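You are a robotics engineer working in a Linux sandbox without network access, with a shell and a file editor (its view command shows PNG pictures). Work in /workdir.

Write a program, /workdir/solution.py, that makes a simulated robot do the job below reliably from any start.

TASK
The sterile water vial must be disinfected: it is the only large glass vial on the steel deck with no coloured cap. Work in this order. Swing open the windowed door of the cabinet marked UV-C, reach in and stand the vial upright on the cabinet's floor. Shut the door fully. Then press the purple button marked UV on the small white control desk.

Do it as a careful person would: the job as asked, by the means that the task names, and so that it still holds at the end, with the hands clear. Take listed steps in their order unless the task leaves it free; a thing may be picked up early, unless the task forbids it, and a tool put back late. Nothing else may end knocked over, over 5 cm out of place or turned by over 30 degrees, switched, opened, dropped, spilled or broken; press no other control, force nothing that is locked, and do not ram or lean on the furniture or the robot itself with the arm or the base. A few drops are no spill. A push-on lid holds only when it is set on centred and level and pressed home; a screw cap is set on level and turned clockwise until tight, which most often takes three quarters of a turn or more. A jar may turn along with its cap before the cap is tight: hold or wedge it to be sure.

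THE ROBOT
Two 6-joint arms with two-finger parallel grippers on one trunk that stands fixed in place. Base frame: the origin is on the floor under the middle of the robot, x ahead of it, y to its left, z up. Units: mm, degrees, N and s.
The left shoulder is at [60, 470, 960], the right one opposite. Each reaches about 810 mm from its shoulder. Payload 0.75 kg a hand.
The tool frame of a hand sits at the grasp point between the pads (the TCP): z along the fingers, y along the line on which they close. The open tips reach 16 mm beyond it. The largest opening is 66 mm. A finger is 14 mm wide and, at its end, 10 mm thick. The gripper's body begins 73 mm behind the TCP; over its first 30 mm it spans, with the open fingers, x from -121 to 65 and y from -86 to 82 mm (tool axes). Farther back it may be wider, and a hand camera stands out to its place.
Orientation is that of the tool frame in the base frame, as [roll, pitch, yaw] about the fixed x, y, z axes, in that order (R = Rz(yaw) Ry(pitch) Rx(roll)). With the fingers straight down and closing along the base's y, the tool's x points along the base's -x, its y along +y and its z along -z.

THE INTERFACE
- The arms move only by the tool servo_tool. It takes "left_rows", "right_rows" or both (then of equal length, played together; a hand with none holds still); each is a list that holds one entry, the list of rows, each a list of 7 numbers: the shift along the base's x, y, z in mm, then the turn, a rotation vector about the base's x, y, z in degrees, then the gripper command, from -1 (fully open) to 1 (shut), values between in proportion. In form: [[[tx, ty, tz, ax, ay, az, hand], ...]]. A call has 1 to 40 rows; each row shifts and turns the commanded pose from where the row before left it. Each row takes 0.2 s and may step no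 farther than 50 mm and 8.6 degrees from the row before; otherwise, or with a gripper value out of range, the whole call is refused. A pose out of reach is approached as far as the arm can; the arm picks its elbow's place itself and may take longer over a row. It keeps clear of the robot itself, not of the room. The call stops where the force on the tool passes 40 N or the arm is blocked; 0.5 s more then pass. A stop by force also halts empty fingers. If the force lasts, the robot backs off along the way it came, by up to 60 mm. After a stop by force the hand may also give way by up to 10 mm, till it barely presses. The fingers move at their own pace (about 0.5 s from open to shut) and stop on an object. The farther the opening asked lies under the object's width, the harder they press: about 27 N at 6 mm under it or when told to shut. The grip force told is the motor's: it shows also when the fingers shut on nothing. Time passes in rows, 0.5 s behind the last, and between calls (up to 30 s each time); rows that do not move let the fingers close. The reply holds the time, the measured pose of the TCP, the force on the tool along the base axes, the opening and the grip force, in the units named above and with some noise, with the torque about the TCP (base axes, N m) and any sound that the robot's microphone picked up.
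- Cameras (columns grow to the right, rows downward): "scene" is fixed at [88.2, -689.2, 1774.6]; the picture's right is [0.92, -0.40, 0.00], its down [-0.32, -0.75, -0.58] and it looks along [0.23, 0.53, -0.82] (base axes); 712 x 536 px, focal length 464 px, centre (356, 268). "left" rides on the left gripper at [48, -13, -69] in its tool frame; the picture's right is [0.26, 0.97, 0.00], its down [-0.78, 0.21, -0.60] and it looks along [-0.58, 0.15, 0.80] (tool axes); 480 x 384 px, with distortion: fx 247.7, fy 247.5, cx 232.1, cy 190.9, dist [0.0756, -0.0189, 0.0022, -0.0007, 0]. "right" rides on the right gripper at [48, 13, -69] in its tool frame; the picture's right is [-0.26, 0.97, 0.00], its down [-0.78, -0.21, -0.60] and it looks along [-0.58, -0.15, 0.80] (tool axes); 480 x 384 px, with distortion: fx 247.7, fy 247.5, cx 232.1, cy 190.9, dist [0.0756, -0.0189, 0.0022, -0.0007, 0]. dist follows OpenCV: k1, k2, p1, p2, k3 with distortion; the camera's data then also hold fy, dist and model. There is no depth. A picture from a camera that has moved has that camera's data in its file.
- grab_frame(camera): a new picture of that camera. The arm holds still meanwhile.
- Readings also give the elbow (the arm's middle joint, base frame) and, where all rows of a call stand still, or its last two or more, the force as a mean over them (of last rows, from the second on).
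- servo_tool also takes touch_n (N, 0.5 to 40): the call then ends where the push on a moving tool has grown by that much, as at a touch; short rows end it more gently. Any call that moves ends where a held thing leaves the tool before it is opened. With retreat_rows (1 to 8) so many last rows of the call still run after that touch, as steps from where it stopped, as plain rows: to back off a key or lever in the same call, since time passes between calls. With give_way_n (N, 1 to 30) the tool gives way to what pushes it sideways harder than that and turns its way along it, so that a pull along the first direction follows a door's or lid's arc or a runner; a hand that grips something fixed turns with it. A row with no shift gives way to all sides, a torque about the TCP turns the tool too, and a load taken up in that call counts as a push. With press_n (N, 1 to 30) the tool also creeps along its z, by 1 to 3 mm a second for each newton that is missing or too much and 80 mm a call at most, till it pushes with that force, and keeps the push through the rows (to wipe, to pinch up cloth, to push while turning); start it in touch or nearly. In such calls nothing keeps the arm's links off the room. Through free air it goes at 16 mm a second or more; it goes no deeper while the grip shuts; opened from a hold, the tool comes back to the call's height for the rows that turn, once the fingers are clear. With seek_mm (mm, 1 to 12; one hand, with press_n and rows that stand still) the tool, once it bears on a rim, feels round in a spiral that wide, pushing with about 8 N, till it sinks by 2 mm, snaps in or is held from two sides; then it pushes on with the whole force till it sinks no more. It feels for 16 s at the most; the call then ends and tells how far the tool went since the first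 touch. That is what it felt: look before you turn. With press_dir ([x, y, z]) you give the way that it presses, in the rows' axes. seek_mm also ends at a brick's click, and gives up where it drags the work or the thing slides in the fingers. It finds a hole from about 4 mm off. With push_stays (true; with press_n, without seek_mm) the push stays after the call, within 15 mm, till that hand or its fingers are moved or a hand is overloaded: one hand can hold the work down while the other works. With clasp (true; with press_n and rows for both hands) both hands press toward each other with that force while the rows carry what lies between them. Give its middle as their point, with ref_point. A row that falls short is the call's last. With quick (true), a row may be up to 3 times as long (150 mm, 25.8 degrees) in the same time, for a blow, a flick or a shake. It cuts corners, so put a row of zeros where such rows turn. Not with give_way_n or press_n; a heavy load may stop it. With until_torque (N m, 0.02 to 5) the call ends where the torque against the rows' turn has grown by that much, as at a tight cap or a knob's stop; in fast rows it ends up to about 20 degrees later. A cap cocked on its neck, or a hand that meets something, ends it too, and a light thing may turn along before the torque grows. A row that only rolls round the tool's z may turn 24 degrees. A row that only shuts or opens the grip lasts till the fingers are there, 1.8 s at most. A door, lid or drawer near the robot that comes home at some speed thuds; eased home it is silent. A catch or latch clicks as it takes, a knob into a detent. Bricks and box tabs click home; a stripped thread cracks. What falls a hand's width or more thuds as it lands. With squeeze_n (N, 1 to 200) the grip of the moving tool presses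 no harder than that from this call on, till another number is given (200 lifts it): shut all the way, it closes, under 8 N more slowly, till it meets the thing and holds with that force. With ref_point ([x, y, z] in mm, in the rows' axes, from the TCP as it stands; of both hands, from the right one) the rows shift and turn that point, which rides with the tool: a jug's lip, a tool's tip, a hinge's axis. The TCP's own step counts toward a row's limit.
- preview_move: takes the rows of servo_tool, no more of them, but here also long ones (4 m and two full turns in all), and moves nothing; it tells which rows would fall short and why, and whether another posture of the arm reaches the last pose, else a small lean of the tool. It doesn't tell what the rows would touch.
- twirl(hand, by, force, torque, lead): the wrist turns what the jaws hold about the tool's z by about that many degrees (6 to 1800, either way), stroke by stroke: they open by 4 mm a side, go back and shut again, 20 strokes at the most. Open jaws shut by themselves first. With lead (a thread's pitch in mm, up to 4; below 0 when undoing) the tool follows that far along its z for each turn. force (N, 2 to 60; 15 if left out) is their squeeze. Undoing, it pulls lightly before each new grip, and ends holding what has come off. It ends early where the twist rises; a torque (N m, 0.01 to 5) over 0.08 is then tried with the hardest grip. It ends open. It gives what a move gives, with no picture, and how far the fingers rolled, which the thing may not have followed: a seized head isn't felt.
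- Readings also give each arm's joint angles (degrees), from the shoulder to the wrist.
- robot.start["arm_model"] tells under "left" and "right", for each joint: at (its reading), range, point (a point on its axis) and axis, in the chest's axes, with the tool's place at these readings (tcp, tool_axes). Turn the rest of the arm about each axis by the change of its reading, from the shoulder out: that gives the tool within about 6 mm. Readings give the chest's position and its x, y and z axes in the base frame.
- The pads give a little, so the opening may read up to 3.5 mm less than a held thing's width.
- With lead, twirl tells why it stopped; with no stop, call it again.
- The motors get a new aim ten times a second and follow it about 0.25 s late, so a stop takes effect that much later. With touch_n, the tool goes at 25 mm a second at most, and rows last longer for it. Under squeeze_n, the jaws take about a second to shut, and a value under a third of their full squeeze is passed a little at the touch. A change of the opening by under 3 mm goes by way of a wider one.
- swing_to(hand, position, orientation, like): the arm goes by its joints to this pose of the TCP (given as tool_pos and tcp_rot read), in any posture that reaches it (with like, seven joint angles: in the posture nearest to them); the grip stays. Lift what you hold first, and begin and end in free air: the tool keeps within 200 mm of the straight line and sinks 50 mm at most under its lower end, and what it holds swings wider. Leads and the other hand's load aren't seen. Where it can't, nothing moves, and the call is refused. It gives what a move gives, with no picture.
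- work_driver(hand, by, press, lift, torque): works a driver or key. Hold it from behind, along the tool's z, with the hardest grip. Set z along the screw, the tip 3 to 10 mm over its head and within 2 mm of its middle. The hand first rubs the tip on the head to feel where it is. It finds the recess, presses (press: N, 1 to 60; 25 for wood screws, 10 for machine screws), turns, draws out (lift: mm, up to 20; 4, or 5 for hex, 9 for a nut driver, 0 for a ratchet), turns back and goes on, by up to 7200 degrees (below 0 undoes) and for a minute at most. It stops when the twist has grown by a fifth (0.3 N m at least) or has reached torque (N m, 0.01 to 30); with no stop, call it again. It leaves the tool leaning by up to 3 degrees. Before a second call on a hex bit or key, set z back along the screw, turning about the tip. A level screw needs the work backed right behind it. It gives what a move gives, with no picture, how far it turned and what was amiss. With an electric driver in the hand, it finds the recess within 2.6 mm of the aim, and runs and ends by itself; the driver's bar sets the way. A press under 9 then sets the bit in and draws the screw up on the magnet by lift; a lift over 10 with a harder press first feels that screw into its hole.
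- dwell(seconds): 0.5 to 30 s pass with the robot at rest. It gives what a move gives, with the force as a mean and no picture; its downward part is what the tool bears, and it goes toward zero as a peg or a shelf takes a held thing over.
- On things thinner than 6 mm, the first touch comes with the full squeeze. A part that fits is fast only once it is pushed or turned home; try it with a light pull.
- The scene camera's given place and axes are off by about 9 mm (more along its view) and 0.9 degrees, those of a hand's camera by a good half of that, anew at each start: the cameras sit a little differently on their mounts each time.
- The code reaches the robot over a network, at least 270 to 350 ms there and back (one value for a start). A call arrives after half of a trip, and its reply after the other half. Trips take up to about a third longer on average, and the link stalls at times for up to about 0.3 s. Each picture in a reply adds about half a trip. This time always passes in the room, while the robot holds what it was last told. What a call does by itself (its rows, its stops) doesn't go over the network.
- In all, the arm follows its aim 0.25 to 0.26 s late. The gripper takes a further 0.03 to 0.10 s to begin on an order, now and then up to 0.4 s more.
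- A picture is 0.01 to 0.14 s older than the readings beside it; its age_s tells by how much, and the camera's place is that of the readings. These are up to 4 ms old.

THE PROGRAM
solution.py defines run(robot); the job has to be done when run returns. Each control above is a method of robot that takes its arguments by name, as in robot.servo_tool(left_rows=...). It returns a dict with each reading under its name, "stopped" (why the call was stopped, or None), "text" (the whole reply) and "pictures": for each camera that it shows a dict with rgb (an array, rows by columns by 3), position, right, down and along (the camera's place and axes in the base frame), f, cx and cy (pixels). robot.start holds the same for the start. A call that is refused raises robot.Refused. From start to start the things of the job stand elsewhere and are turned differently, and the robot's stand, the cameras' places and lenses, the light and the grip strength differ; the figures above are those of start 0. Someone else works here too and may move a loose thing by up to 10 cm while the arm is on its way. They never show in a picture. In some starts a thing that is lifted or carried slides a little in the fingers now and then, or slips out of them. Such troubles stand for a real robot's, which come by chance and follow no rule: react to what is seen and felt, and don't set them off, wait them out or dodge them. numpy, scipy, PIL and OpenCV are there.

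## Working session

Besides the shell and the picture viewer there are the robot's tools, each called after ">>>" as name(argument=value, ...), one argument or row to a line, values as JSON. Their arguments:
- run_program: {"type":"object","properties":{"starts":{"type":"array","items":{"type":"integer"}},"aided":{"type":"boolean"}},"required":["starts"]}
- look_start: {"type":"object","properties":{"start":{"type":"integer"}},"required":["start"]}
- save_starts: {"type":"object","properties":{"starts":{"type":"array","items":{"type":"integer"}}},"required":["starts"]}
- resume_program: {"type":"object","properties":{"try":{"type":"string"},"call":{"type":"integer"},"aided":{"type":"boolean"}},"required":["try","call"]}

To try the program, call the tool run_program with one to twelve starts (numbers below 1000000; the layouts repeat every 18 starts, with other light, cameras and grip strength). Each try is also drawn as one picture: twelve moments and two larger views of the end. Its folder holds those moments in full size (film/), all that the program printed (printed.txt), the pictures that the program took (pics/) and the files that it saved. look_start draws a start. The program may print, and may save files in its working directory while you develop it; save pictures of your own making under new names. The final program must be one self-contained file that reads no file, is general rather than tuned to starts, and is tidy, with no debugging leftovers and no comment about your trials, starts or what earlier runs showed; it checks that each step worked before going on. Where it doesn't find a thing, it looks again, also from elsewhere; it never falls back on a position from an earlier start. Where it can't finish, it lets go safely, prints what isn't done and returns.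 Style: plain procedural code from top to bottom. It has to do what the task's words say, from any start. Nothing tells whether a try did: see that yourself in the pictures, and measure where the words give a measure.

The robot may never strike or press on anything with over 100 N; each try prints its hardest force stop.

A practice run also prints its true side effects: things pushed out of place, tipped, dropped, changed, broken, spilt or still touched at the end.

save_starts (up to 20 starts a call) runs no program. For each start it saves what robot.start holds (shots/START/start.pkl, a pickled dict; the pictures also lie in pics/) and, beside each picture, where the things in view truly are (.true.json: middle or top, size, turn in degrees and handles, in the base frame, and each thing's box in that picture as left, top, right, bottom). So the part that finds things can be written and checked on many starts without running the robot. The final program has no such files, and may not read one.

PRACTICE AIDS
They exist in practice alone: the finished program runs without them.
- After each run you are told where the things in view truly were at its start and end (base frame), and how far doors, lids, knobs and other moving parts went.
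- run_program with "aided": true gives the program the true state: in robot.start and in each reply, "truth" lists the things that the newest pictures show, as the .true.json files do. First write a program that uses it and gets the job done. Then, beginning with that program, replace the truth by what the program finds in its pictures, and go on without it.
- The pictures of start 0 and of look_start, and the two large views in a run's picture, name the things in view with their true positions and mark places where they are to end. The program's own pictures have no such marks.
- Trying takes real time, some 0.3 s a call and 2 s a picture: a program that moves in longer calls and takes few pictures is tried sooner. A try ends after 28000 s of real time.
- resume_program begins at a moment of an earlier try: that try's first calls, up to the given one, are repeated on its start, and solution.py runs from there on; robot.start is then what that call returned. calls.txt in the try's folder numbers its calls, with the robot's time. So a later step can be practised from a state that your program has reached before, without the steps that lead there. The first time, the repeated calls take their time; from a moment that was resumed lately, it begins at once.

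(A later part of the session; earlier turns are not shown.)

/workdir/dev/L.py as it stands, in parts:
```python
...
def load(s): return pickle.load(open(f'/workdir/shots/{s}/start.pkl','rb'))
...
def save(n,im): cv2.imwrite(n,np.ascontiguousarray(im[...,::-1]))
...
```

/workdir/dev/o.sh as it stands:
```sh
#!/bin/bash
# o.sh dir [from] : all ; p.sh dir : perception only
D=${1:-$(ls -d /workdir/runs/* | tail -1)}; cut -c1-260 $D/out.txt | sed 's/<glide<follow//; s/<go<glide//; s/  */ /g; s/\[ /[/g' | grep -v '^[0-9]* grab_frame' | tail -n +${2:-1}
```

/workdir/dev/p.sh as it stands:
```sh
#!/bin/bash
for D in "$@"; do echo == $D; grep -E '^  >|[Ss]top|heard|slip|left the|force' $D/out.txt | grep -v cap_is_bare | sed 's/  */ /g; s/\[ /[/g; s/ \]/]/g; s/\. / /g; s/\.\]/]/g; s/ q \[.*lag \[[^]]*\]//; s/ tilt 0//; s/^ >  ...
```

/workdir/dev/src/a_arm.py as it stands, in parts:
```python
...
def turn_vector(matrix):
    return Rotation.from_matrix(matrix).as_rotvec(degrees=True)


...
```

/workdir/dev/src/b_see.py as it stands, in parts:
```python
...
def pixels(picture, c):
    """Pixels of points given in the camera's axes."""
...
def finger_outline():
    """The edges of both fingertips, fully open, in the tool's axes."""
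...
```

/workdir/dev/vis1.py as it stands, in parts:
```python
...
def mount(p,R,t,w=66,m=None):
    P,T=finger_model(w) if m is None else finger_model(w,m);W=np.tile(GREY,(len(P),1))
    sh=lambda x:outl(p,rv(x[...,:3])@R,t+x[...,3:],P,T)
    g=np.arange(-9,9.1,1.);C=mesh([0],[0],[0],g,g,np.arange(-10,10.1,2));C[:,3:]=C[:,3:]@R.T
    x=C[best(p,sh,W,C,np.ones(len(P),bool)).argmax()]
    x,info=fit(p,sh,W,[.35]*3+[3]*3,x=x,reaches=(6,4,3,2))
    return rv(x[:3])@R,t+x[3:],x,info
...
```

```bash
cd /workdir; dev/o.sh runs/018_start1010 | cut -c1-220 | head -70
```

```text
 cal left True moved [-54.7 -26.5 5.8] [5.2 -6.7 0.6] cell [551. -219.1 -1.9 -0.4] err [0.2 -0.1 -0.1 -8.5 -0. 0.3 -0. -0. -0. 0. -0. -0.1] mq 0.84
1 2 find_cell l [-200.7 418.7 1086.3] [2. 80.2 0.4] F [11 -12 6] w 66.0 0.0 q [46 3 82 1 88 45] lag [0 0 0] 
 cal left True moved [0.1 -1.9 -1.3] [0.1 0. 0. ] cell [553.9 -215.5 -1.8 0.4] err [0.7 -0.2 0.1 -8.7 0.2 1.5 -0. -0.1 -0. -0. 0.1 0.4] mq 0.84
3 5 find_cell l [-199.5 332. 1041.3] [-20. 50.1 -0.4] F [1 0 6] w 66.0 0.1 q [61 1 102 -25 50 56] lag [1 1 4] 
 cal left True moved [-4.9 -2.1 -2.8] [-0.5 0.4 -0.5] cell [555.1 -217.8 -6.1 1. ] err [1.5 0.6 0.5 -9. -0.8 3.2 -0.2 -0.1 -0.1 1.4 -0.3 -1.5] mq 0.84
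5 8 find_cell l [-159.9 249.4 1002.4] [-15.1 44.8 -0.1] F [-7 16 -2] w 66.0 0.0 q [63 20 85 -35 52 69] lag [0 -1 2] 
 cal left True moved [-0.7 0.5 -0.5] [-0.1 -0.1 0. ] cell [556. -218.6 -4.7 1. ] err [1.6 0.9 0.1 -8.9 -0.6 3.3 -0.1 -0.2 -0.1 1. 0.3 -2.5] mq 0.84
7 12 find_cell l [-199.7 439.2 1089. ] [-1.1 80. -0.1] F [2 -2 -8] w 66.0 0.0 q [43 -1 86 2 87 42] lag [0 0 0] 
8 16 face_door r [-248.3 -177.3 1103.3] [-165.2 89.8 -0. ] F [-8 -4 -10] w 65.7 0.1 q [16 -18 102 0 97 0] lag [0 0 0] 
10 20 face_door<swing r [-222.4 23.8 1103.8] [44.8 1.5 -0. ] F [10 8 -2] w 65.7 0.1 q [44 -25 146 -4 -29 3] lag [-1 0 1] 
11 25 face_door r [-199.9 150. 1051.5] [25. 34.7 0.3] F [-5 -13 -2] w 65.7 0.0 q [66 3 106 123 -39 -104] lag [0 0 0] 
 cal right True moved [28.2 19.8 3.1] [-0.4 -0.1 1.8] cell [522.4 -243.8 -6.3 -1.7] err [0.1 0.6 -0.8 -0.2 -0.9 0.3 0.3 0.2 0. -1.2 1.5 0.6] mq 0.6
13 28 face_door r [-170. 210.4 980.5] [20.2 30.4 0.2] F [-2 -14 1] w 65.7 0.0 q [70 17 104 104 -43 -76] lag [0 0 -2] 
 cal right True moved [1.1 -1.1 2.4] [-0.1 0.2 -0. ] cell [521. -246. -7.3 -1.8] err [0.1 -0.3 0.1 0.2 -0.8 0. 0.4 0. 0. -3.2 2.1 2. ] mq 0.6
15 30 face_door r [-200.2 190.8 1017.5] [19.8 40. -0.4] F [2 0 -9] w 65.7 0.0 q [72 10 102 125 -48 -96] lag [0 0 -2] 
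 cal right True moved [0.5 0.3 -0.9] [0.1 0. -0.1] cell [527. -242. -5.5 -1.3] err [-0. -0.1 -0.1 -0. -0.7 -0. 0. 0.2 0. -5.8 2.9 4.7] mq 0.6
17 33 face_door r [-220.6 99.3 1030.6] [30.3 29.9 0.2] F [3 14 -2] w 65.7 0.0 q [69 -12 131 101 -34 -81] lag [0 -1 0] 
18 34 clear_doorway<find_vial<rest_left l [-199.8 440.5 1090. ] [1.6 80. 0.2] F [0 1 4] w 66.0 0.0 q [43 -1 86 2 88 43] lag [0 1 1] 
19 36 clear_doorway<find_vial<go l [-200.2 439.4 1090.3] [101.3 89.8 0.2] F [-12 9 -9] w 66.0 0.1 q [40 4 79 9 96 38] lag [0 0 1] 
 > vial_on_deck [-104.4 486. 780. ] 0.6 TRUE [-105. 486. 780.] tilt 0
21 40 clear_doorway<find_vial<go l [-140.7 487.4 992.6] [1.9 84.8 0.2] F [2 -1 7] w 66.0 0.1 q [30 6 96 6 74 30] lag [0 1 1] 
 > vial_on_deck [-104.8 486.4 780. ] 0.63 TRUE [-105. 486. 780.] tilt 0
 > cap_is_bare 1.0
23 43 clear_doorway<rest_left<go l [-199.8 439.3 1091.7] [-1.2 80.1 -0.3] F [1 -1 -7] w 66.0 0.0 q [43 -1 86 2 88 43] lag [1 -1 3] 
24 45 open_door<take_handle<set_jaws r [-221.2 97.4 1030.1] [30.2 30.1 0.3] F [1 5 -4] w 44.2 0.1 q [69 -12 131 102 -34 -81] lag [1 0 0] 
25 48 open_door<take_handle<go r [-87. 245.4 953. ] [19.8 9.9 0.2] F [-7 -14 4] w 44.2 0.0 q [64 36 95 66 -50 -45] lag [1 0 0] 
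26 49 open_door<take_handle<go r [-54.3 256.9 944.6] [20. 10.2 -0.2] F [-9 -14 5] w 44.2 0.0 q [61 40 88 66 -46 -47] lag [0 -1 -3] 
27 51 open_door<take_handle<go r [-36.9 264.4 941.4] [20.1 9.8 0.1] F [-10 -14 5] w 44.2 0.0 q [60 43 83 65 -45 -48] lag [-1 -1 -3] 
28 53 open_door<take_handle<set_jaws r [-36.5 264.3 941.1] [20.1 9.8 0.1] F [-8 -13 4] w 0.0 25.7 q [60 43 83 66 -45 -48] lag [0 -1 -4] 
29 56 open_door<take_handle<set_jaws r [-36.1 264.1 940.4] [20. 10. 0.1] F [-1 -3 -1] w 43.5 0.0 q [60 43 83 66 -45 -49] lag [0 -1 -4] 
30 57 open_door<take_handle<go r [-87.9 243.8 941.7] [19.7 10.7 -0.4] F [7 15 -8] w 43.5 0.1 q [64 36 95 66 -50 -44] lag [0 -1 -4] 
31 58 open_door<take_handle<go r [-88.4 245.2 949.7] [20.2 10. -0.2] F [0 0 -8] w 43.5 0.0 q [65 36 95 66 -50 -45] lag [1 0 5] 
 > see_door_angle 3.6
33 60 open_door<take_handle<go r [-70.2 254.1 952.4] [23.9 9.5 0.5] F [-8 -14 4] w 43.5 0.1 q [62 37 93 60 -45 -42] lag [1 0 6] 
34 62 open_door<take_handle<go r [-69.9 251.8 945.2] [23.3 9.6 0.5] F [1 0 6] w 43.5 0.1 q [62 37 93 60 -46 -41] lag [0 -1 -2] 
35 63 open_door<take_handle<go r [-52.9 263. 940.1] [23.5 10.3 -0.3] F [-9 -14 4] w 43.5 0.1 q [60 40 88 61 -44 -44] lag [-1 0 -3] 
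36 65 open_door<take_handle<set_jaws r [-52.6 263.2 940.2] [23.5 10.3 -0.3] F [-7 -12 4] w 0.1 23.0 q [60 40 88 61 -44 -44] lag [-1 -1 -3] 
37 68 open_door<take_handle<set_jaws r [-52.5 263.3 940.2] [23.5 10.3 -0.2] F [-2 -2 1] w 43.6 0.1 q [60 40 88 61 -44 -44] lag [-1 -1 -3] 
38 70 open_door<take_handle<go r [-103.6 237.7 942.9] [23.9 10.6 -0.5] F [9 14 -10] w 43.6 0.0 q [65 33 101 60 -49 -40] lag [-1 -1 -3] 
39 71 open_door<take_handle<go r [-102.2 240.5 952.4] [23.3 9.5 -0.1] F [1 1 -8] w 43.6 0.1 q [65 33 100 61 -50 -40] lag [0 0 5] 
 > see_door_angle 1.6
41 73 open_door<take_handle<go r [-63.3 254.1 949.6] [21.9 10. 0.7] F [-8 -12 4] w 43.6 0.1 q [62 38 91 63 -46 -44] lag [0 -1 3] 
42 75 open_door<take_handle<go r [-60.5 254.7 945. ] [21.3 9.8 0. ] F [-7 -13 5] w 43.6 0.1 q [62 39 90 63 -46 -45] lag [0 0 -2] 
43 76 open_door<take_handle<go r [-44.7 264.7 939.7] [21.7 10.2 -0.3] F [-10 -15 4] w 43.6 0.1 q [60 42 85 63 -44 -47] lag [-1 1 -3] 
44 78 open_door<take_handle<go r [-43.1 263.5 939.6] [22. 9.9 0.1] F [4 9 0] w 43.6 0.1 q [60 42 86 62 -44 -46] lag [0 -1 -2] 
45 79 open_door<take_handle<set_jaws r [-42.3 262.6 939.4] [21.9 9.9 0.1] F [2 6 0] w 0.1 25.9 q [60 42 86 62 -44 -46] lag [0 -2 -1] 
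46 81 let_go<set_jaws l [-201.1 439.5 1098.5] [-4.1 79.4 -0.8] F [3 -3 1] w 66.0 0.0 q [43 -2 85 2 88 43] lag [0 0 2] 
47 83 let_go<set_jaws r [-42.1 261.9 938.7] [21.8 10.1 0. ] F [0 -1 0] w 65.9 0.0 q [60 42 86 62 -44 -46] lag [0 -2 -1] 
```

```bash
cd /workdir; dev/p.sh runs/018_start208; dev/o.sh runs/018_start208 | grep -E 'cal |press_uv' | cut -c1-200 | head -50
```

```text
== runs/018_start208
on_deck [-192.4 349.6] 0.53=[-193 352];on_deck [-190.4 352] 0.62=[-193 352];on_deck [-192.8 350.8] 0.5=[-193 352];on_deck [-191.2 352] 0.59=[-193 352];plan_grasp -75 20;near [-196.3 358.3 783.2] 0.51=[-193 352];near [-195.6 357.5 782.4] 0.57=[-193 352];near [-194.8 356.4 781.8] 0.47=[-193 352];near [-194.5 357.4 777.6] 0.49=[-193 352];on_deck [-199.2 312.8] 0.54=[-200 314];on_deck [-198 313.6] 0.53=[-200 314];plan_grasp -80 20;near [-201.6 318.1 781] 0.56=[-200 314];near [-200.1 317.9 782.4] 0.61=[-200 314];near [-201.8 323 777] 0.52=[-200 314];near [-200.9 319.9 778.2] 0.51=[-200 314];on_deck [-200.4 246.8] 0.39=[-203 249];on_deck [-201.2 248.8] 0.64=[-203 249];plan_grasp -85 20;near [-203.6 254.5 781.2] 0.55=[-203 249];near [-202.7 253.7 781.2] 0.58=[-203 249];near [-202.4 252.9 780.8] 0.49=[-203 249];near [-202.4 254.6 778.2] 0.5=[-203 249];on_deck [-198 533.6] 0.21=[-212 246];on_deck [-83.2 660] 0.23=[-212 246];on_deck [-210.8 245.6] 0.64=[-212 246];on_deck [-210 246.8] 0.61=[-212 246];plan_grasp -90 20;near [-213 249.2 780.4] 0.54=[-212 246];near [-211.2 252 781.6] 0.58=[-212 246];near [-210 246.8 782.4] 0.51=[-212 246];near [-211.2 252.1 778.2] 0.53=[-212 246];in_hand [31.2 57.1 46] 0.29=[-221 245 790] tilt 1;in_hand [31.8 56.8 46.4] 0.29=[-50 176 825] tilt 1;in_hand [6.9 38.2 -12.4] 0.31=[55 160 822] tilt 1;near [87 156.4 812] 0.54=[82 156 810];click;see_door_angle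 0.2;window_glow 1.14;window_glow 1.08;window_glow 1.08;window_glow 1.07;
 cal left True moved [19. 12.3 -15.8] [-1. 1.1 -1.1] cell [482.6 -193.6 11.1 0.3] err [0.2 0.4 0.3 1.5 -0.6 -0.5 0.1 -0. 0. -0. 0. 0.7] mq 0.6
 cal left True moved [-0.1 3.4 2.8] [-0. -0.1 0.1] cell [485.1 -199. 7.4 0.4] err [0.6 0.8 -0.2 1.2 -0.4 0.2 0.2 -0. -0. -1.3 -0.1 2.2] mq 0.61
 cal left True moved [10.3 -6.2 6.4] [0.5 -0.3 0.3] cell [485.6 -186.7 5.7 0.1] err [0.3 -0.2 -0.5 0.2 1. -0.4 0.9 0.9 0. -4. 2.1 10.6] mq 0.61
 cal left True moved [-0.1 1.3 -0.1] [0.1 0.3 -0. ] cell [487.4 -188.3 0.9 0.1] err [0.1 0. -0.2 0.6 0.3 -0.6 0.6 0.7 0. -5. 3.5 12.7] mq 0.61
 cal right True moved [-3.1 -10.9 -1.7] [2.1 3.3 -2.5] cell [493.2 -182.5 1.5 0.6] err [-1. -0.8 0.1 3.4 0.2 0.5 -0.2 -0. 0. 0.1 -1. -0.4] mq 0.99
 cal right True moved [-0.7 -0.7 0.1] [-0. 0.1 0.1] cell [493.8 -181.9 0.5 0.6] err [-0.9 -0.7 0.3 3.3 0.5 0.8 -0.1 -0. 0. -1.4 -1.9 -0.7] mq 0.99
 cal right True moved [-0.1 0. 0.1] [-0. 0. -0.] cell [493.3 -182.2 0.2 0.6] err [-0.9 -0.7 0.3 3.3 0.5 0.9 -0.1 -0. 0. -1.2 -2. -0.8] mq 0.99
 cal left True moved [-0.3 7.1 -0.5] [1.3 0.3 1.2] cell [493.9 -183.8 -2.5 0.3] err [-0.5 -0.4 0.5 0.8 -0.7 -0.8 0.1 0.7 0. -6.4 5.7 15.3] mq 0.61
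 cal left True moved [0. 0. 0.2] [0. 0. -0.] cell [494. -184.1 -2.8 0.3] err [-0.5 -0.3 0.5 0.8 -0.7 -0.8 0.1 0.7 0. -6.4 5.8 15.3] mq 0.61
 cal left True moved [0.1 -0. 0.2] [-0. 0. -0.] cell [494. -184.3 -3.1 0.3] err [-0.5 -0.2 0.4 0.8 -0.7 -0.8 0.2 0.7 0. -6.5 5.8 15.4] mq 0.61
 cal left True moved [0. -0. 0.1] [0. 0. -0.] cell [494. -184.4 -3.2 0.3] err [-0.5 -0.2 0.4 0.8 -0.7 -0.8 0.2 0.8 0. -6.4 5.9 15.3] mq 0.61
 cal left True moved [0.6 -0.3 -0. ] [0. -0.1 -0. ] cell [494.2 -183.8 -1.8 0.3] err [-0.4 -0.2 0.3 0.8 -0.7 -0.9 -0. 0.8 0. -6.8 7.6 15.4] mq 0.61
168 389 press_uv l [-50.9 422.5 954.6] [0.7 64.9 0.3] F [0 -1 5] w 65.9 0.0 q [41 6 105 -23 52 53] lag [1 0 0] 
 cal left True moved [-0.3 0.6 -0.4] [0. -0. -0.] cell [494.5 -183.8 -1.8 0.2] err [-0.4 -0.1 0.2 0.8 -0.7 -0.9 0.1 0.8 0. -6.9 8.5 15.5] mq 0.61
170 392 press_uv<set_jaws l [-50.9 423.3 953.1] [1. 64.8 0.4] F [-3 3 4] w 0.0 23.9 q [41 6 105 -23 51 53] lag [0 0 0] 
171 394 press_uv l [20.3 418.1 882.6] [-0.7 64.8 -0.1] F [-13 7 1] w 0.0 23.3 q [35 22 97 -23 42 49] lag [0 0 0] 
172 395 press_uv l [16.5 422.4 877.2] [0.8 65.3 0.2] F [8 -7 2] w 0.0 23.8 q [35 22 98 -23 42 50] lag [-2 3 -2] 
173 396 press_uv l [19.4 421.3 881.4] [-1.1 64.8 -0.4] F [5 -3 -7] w 0.0 23.0 q [35 21 98 -23 41 49] lag [0 2 1] 
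174 398 press_uv l [17.1 425.5 854.2] [1.2 64.9 0.3] F [3 -1 6] w 0.0 23.8 q [35 24 100 -26 38 53] lag [-1 2 0] 
175 400 press_uv l [19.5 418.8 856.3] [-0.9 64.9 -0.2] F [-7 4 3] w 0.0 23.7 q [35 24 99 -24 38 52] lag [1 -2 1] 
176 401 press_uv l [15.5 422.1 851.7] [0. 65.5 0.1] F [6 -6 0] w 0.0 23.8 q [35 24 100 -25 38 52] lag [0 1 0] 
177 402 press_uv l [20.5 421.6 857.1] [0.6 64.5 0.2] F [-5 4 -4] w 0.0 23.8 q [35 24 99 -26 38 53] lag [2 0 3] 
178 403 press_uv l [16.9 421.2 854.2] [-0.3 65.5 -0.2] F [9 -9 -2] w 0.0 23.9 q [35 24 99 -24 38 52] lag [0 0 1] 
179 404 press_uv l [18.1 422.9 854.6] [0.8 65.1 0.3] F [7 -3 -3] w 0.0 23.4 q [35 24 99 -25 38 53] lag [2 1 2] 
180 406 press_uv l [18.7 421.2 855.1] [-0.5 64.9 -0.2] F [5 -6 -5] w 0.0 23.8 q [35 24 99 -25 38 52] lag [2 -1 3] 
181 407 press_uv<follow l [18.2 420.7 848.8] [-0. 65.1 -0.1] F [-2 2 4] w 0.0 24.0 q [35 25 99 -25 37 53] lag [2 0 3] 
182 408 press_uv<follow l [19.2 419.9 846.2] [-0.3 64.9 -0.2] F [1 1 6] w 0.0 23.4 q [35 25 99 -26 37 54] lag [2 0 3] 
183 409 press_uv<follow l [18.9 419.8 844. ] [-0.4 64.8 -0.2] F [3 -2 6] w 0.0 23.2 q [35 25 100 -26 36 54] lag [2 0 3] 
184 411 press_uv<follow l [19.3 420.1 841.1] [-0.5 64.9 -0.2] F [2 -2 6] w 0.0 23.7 q [35 26 100 -26 36 54] lag [2 0 3] 
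185 412 press_uv<follow l [19. 420.4 838.2] [-0.6 64.8 -0.2] F [2 -2 6] w 0.0 23.5 q [35 26 100 -26 35 54] lag [2 0 3] 
186 413 press_uv<follow l [19.6 420.9 835.4] [-0.4 64.9 -0.2] F [1 -2 6] w 0.0 23.7 q [35 26 100 -26 35 54] lag [2 0 3] 
187 414 press_uv<follow l [19.5 421.4 832.5] [-0.2 64.9 -0.2] F [2 -2 6] w 0.0 23.3 q [35 27 100 -27 35 55] lag [2 0 3] 
188 416 press_uv l [20.7 420.6 882.8] [-0.3 64.7 -0.1] F [1 -2 -10] w 0.0 23.3 q [35 22 97 -23 42 50] lag [2 0 3] 
189 418 press_uv<set_jaws l [21.3 420.3 883.8] [-0.5 64.6 -0.2] F [1 -1 -8] w 66.3 0.1 q [35 22 97 -23 42 50] lag [0 0 0] 
190 422 press_uv l [-201.6 439.6 1093. ] [-2.1 79.6 -0.4] F [2 -2 -7] w 66.3 0.2 q [51 -13 96 -9 90 51] lag [0 0 0] 
192 426 press_uv l [-51.1 422.9 953.4] [0.7 65.4 0.3] F [-2 1 5] w 66.3 0.0 q [41 6 105 -22 52 52] lag [1 0 -3] 
 cal left True moved [-0.1 0.1 -0.2] [0. -0. -0.] cell [494.6 -183.9 -1.8 0.2] err [-0.4 -0.1 0.1 0.8 -0.6 -0.9 0. 0.8 0. -6.9 8.6 15.6] mq 0.61
194 428 press_uv<set_jaws l [-49.7 423.5 951.4] [1. 65.1 0.5] F [-2 0 2] w 0.0 23.4 q [41 7 105 -22 51 53] lag [1 -1 -1] 
195 430 press_uv l [19.4 420.1 880.7] [0.2 64.8 0.2] F [-12 7 3] w 0.0 23.3 q [35 22 97 -23 42 50] lag [1 -1 -1] 
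196 432 press_uv l [15.8 423.1 851.7] [0.8 65.1 0.3] F [2 -3 5] w 0.0 24.1 q [35 24 100 -25 38 53] lag [0 1 -1] 
197 434 press_uv l [18.7 420.5 855.3] [-0.5 65. -0.2] F [-7 4 0] w 0.0 23.8 q [35 24 99 -24 38 52] lag [2 -1 2] 
198 435 press_uv<follow l [19.1 422.7 848.8] [-0.3 64.8 -0.1] F [2 -2 6] w 0.0 23.8 q [35 25 100 -26 37 53] lag [2 0 2] 
199 436 press_uv<follow l [18.2 422.9 844.2] [0.7 65.1 0.3] F [-7 6 3] w 0.0 23.3 q [35 25 100 -26 37 54] lag [2 0 2] 
200 437 press_uv<follow l [18.5 421.9 842. ] [0.2 64.8 0. ] F [2 -2 6] w 0.0 23.8 q [35 25 100 -26 36 54] lag [2 0 2] 
201 438 press_uv<follow l [18. 422. 839.6] [0.1 64.8 0. ] F [2 -2 6] w 0.0 23.9 q [35 26 100 -27 36 54] lag [2 0 2] 
202 440 press_uv<follow l [18. 420.7 836.5] [-0.7 65. -0.2] F [-6 4 3] w 0.0 23.6 q [35 26 100 -26 35 54] lag [2 0 2] 
203 441 press_uv<follow l [19.4 420. 834.2] [-1. 64.7 -0.4] F [-2 0 5] w 0.0 23.9 q [35 26 100 -27 35 55] lag [2 0 2] 
204 442 press_uv<follow l [19.1 420.7 831.6] [-0.6 64.8 -0.2] F [1 -2 6] w 0.0 23.8 q [35 27 100 -27 34 55] lag [2 0 2] 
205 444 press_uv l [19.8 420.5 880.9] [-0.4 64.8 -0.1] F [0 0 -10] w 0.0 23.3 q [35 22 98 -23 42 50] lag [2 0 2] 
206 446 press_uv<set_jaws l [19.7 420. 882.4] [-0.5 65. -0.1] F [2 -1 -7] w 65.4 0.0 q [35 22 97 -22 42 49] lag [1 1 1] 
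```

```bash
cd /workdir/dev; cat > m1.py <<'E'
from L import *
def fingers(pic,mount,sc=1.5):
    pts,_=finger_outline();eye,axes=mount
    uv=pixels(pic,(pts-eye)@axes)
    im=cv2.resize((255*(pic['rgb']/255.)**.6).astype(np.uint8),None,fx=sc,fy=sc,interpolation=cv2.INTER_CUBIC)
    for u in uv: cv2.circle(im,tuple(((u*sc+(sc-1)/2)*16).astype(int)),16,(255,255,0),-1,cv2.LINE_AA,4)
    return im
if __name__=='__main__':
    ims=[]
    for d,h in (('018_start208','left'),('018_start1010','right'),('018_start1010','left')):
        LOG=pickle.load(open(f'../runs/{d}/log.pkl','rb'));a=LOG[-1][3]['arms'][h]
        print(d,h,a.mount[0]-a.told_mount[0],turn_vector(a.mount[1]@a.told_mount[1].T),a.mount_quality)
        P=[e[2]['pictures'][h] for e in LOG if e[0]=='grab_frame' and e[1]['camera']==h]
        ims.append(np.hstack([fingers(p,a.mount,1.2) for p in (LOG[0][2]['pictures'][h],P[0],P[2])]))
    save('/tmp/a.png',np.vstack(ims))
E
python m1.py
```

```text
018_start208 left [-1.9 -3.3  2.2] [-0.   0.1  0.1] 0.6142857142857143
018_start1010 right [0. 0. 0.] [0. 0. 0.] 0.6
018_start1010 left [3.4 0.7 5. ] [-0.2  0.1  0.3] 1.0
```

View /tmp/a.png

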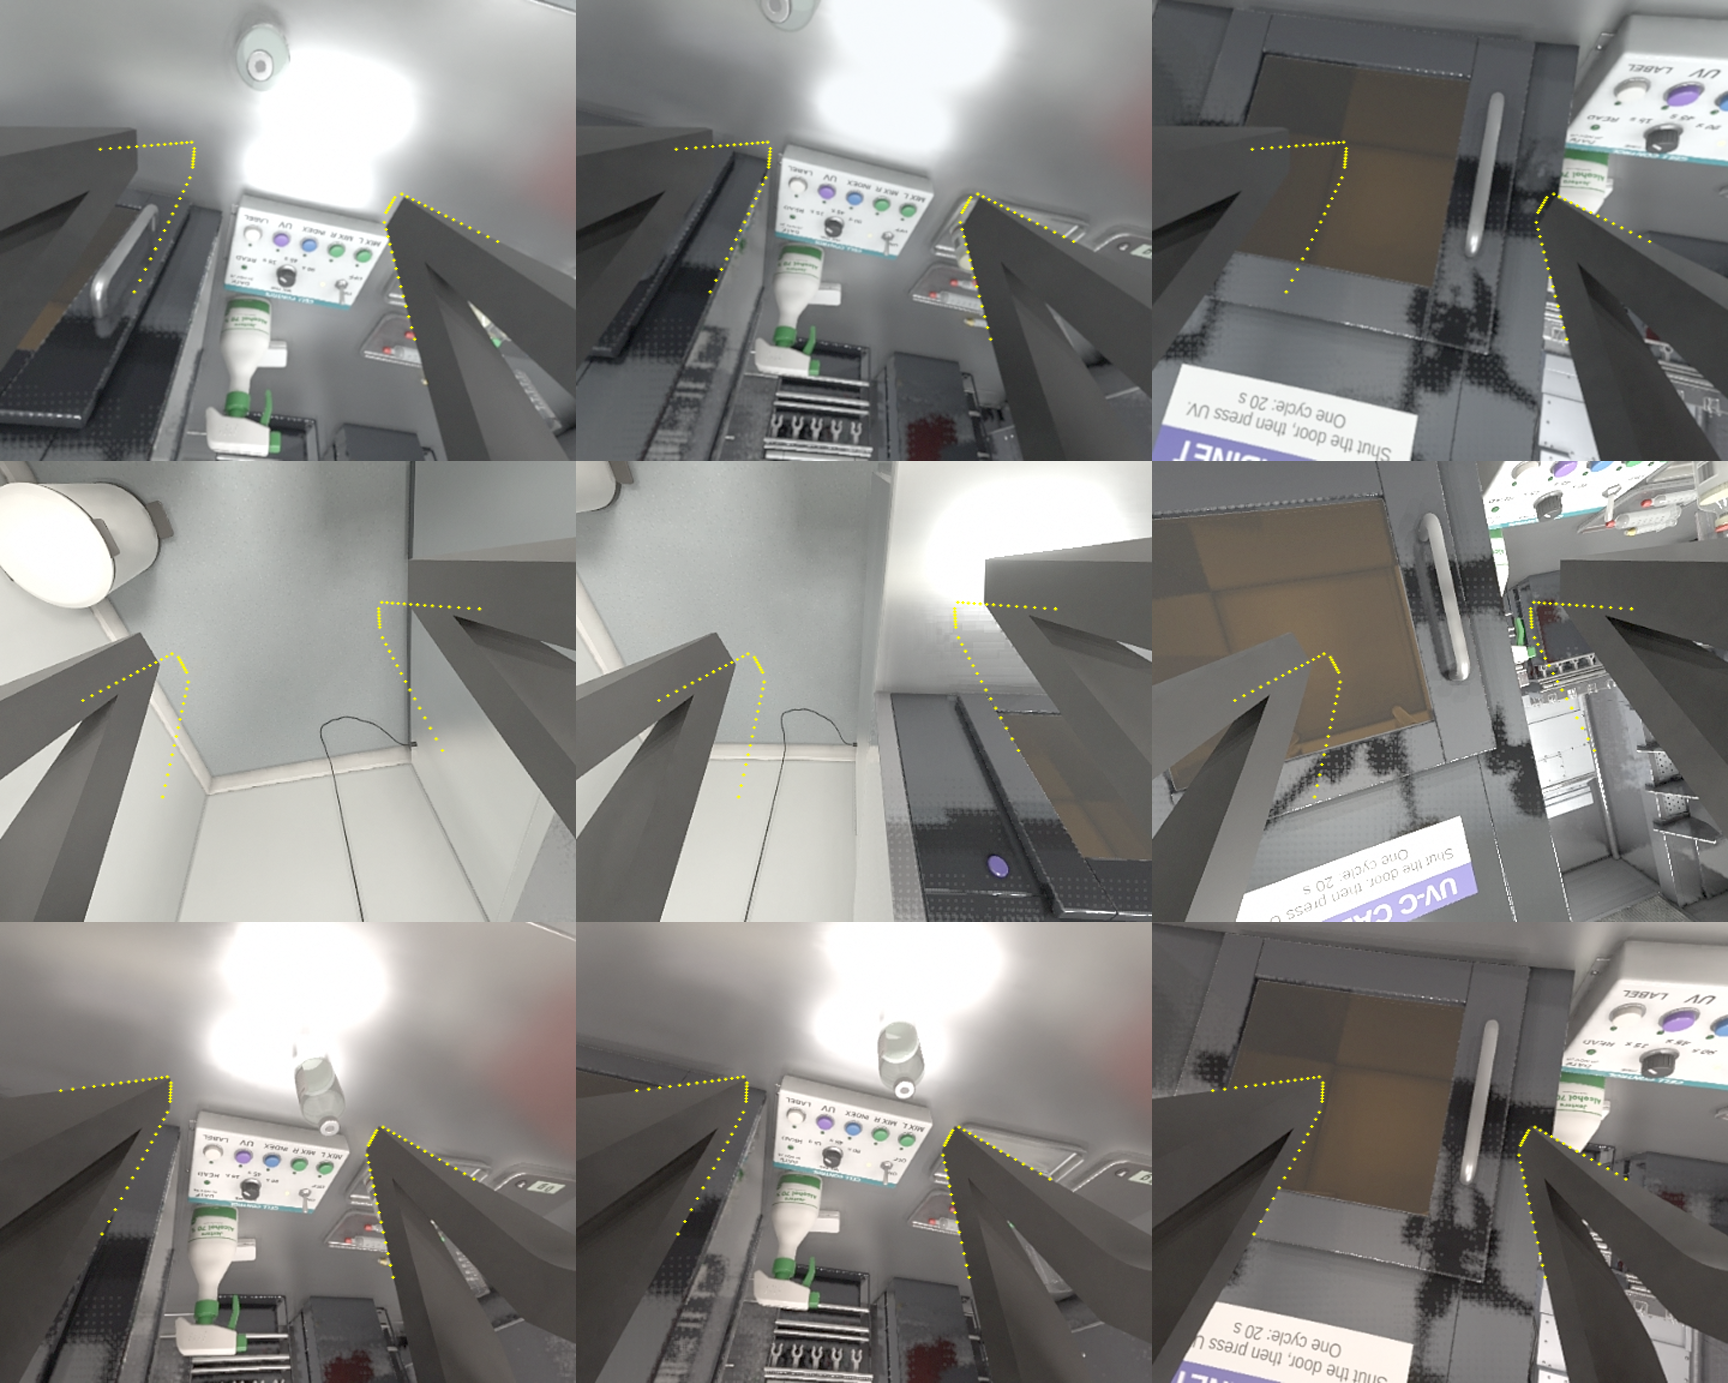

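>>> save_starts(
  starts=[208,1010,501,502,503,504,505,506,507,508,509,510,511,512,513,514,515,516,517,518],
)

```text
shots/208: start.pkl, pics/000_scene.true.json, pics/000_right.true.json, pics/000_left.true.json
shots/1010: start.pkl, pics/000_scene.true.json, pics/000_right.true.json, pics/000_left.true.json
shots/501: start.pkl, pics/000_scene.true.json, pics/000_right.true.json, pics/000_left.true.json
shots/502: start.pkl, pics/000_scene.true.json, pics/000_right.true.json, pics/000_left.true.json
shots/503: start.pkl, pics/000_scene.true.json, pics/000_right.true.json, pics/000_left.true.json
shots/504: start.pkl, pics/000_scene.true.json, pics/000_right.true.json, pics/000_left.true.json
shots/505: start.pkl, pics/000_scene.true.json, pics/000_right.true.json, pics/000_left.true.json
shots/506: start.pkl, pics/000_scene.true.json, pics/000_right.true.json, pics/000_left.true.json
shots/507: start.pkl, pics/000_scene.true.json, pics/000_right.true.json, pics/000_left.true.json
shots/508: start.pkl, pics/000_scene.true.json, pics/000_right.true.json, pics/000_left.true.json
shots/509: start.pkl, pics/000_scene.true.json, pics/000_right.true.json, pics/000_left.true.json
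shots/510: start.pkl, pics/000_scene.true.json, pics/000_right.true.json, pics/000_left.true.json
shots/511: start.pkl, pics/000_scene.true.json, pics/000_right.true.json, pics/000_left.true.json
shots/512: start.pkl, pics/000_scene.true.json, pics/000_right.true.json, pics/000_left.true.json
shots/513: start.pkl, pics/000_scene.true.json, pics/000_right.true.json, pics/000_left.true.json
shots/514: start.pkl, pics/000_scene.true.json, pics/000_right.true.json, pics/000_left.true.json
shots/515: start.pkl, pics/000_scene.true.json, pics/000_right.true.json, pics/000_left.true.json
shots/516: start.pkl, pics/000_scene.true.json, pics/000_right.true.json, pics/000_left.true.json
shots/517: start.pkl, pics/000_scene.true.json, pics/000_right.true.json, pics/000_left.true.json
shots/518: start.pkl, pics/000_scene.true.json, pics/000_right.true.json, pics/000_left.true.json
```

>>> save_starts(
  starts=[7001,7002,7003,7004,7005,7006,7007,7008,7009,7010,7011,7012,7013,7014,7015,7016,7017,7018,7019,7020],
)

```text
shots/7001: start.pkl, pics/000_scene.true.json, pics/000_right.true.json, pics/000_left.true.json
shots/7002: start.pkl, pics/000_scene.true.json, pics/000_right.true.json, pics/000_left.true.json
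shots/7003: start.pkl, pics/000_scene.true.json, pics/000_right.true.json, pics/000_left.true.json
shots/7004: start.pkl, pics/000_scene.true.json, pics/000_right.true.json, pics/000_left.true.json
shots/7005: start.pkl, pics/000_scene.true.json, pics/000_right.true.json, pics/000_left.true.json
shots/7006: start.pkl, pics/000_scene.true.json, pics/000_right.true.json, pics/000_left.true.json
shots/7007: start.pkl, pics/000_scene.true.json, pics/000_right.true.json, pics/000_left.true.json
shots/7008: start.pkl, pics/000_scene.true.json, pics/000_right.true.json, pics/000_left.true.json
shots/7009: start.pkl, pics/000_scene.true.json, pics/000_right.true.json, pics/000_left.true.json
shots/7010: start.pkl, pics/000_scene.true.json, pics/000_right.true.json, pics/000_left.true.json
shots/7011: start.pkl, pics/000_scene.true.json, pics/000_right.true.json, pics/000_left.true.json
shots/7012: start.pkl, pics/000_scene.true.json, pics/000_right.true.json, pics/000_left.true.json
shots/7013: start.pkl, pics/000_scene.true.json, pics/000_right.true.json, pics/000_left.true.json
shots/7014: start.pkl, pics/000_scene.true.json, pics/000_right.true.json, pics/000_left.true.json
shots/7015: start.pkl, pics/000_scene.true.json, pics/000_right.true.json, pics/000_left.true.json
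shots/7016: start.pkl, pics/000_scene.true.json, pics/000_right.true.json, pics/000_left.true.json
shots/7017: start.pkl, pics/000_scene.true.json, pics/000_right.true.json, pics/000_left.true.json
shots/7018: start.pkl, pics/000_scene.true.json, pics/000_right.true.json, pics/000_left.true.json
shots/7019: start.pkl, pics/000_scene.true.json, pics/000_right.true.json, pics/000_left.true.json
shots/7020: start.pkl, pics/000_scene.true.json, pics/000_right.true.json, pics/000_left.true.json
```

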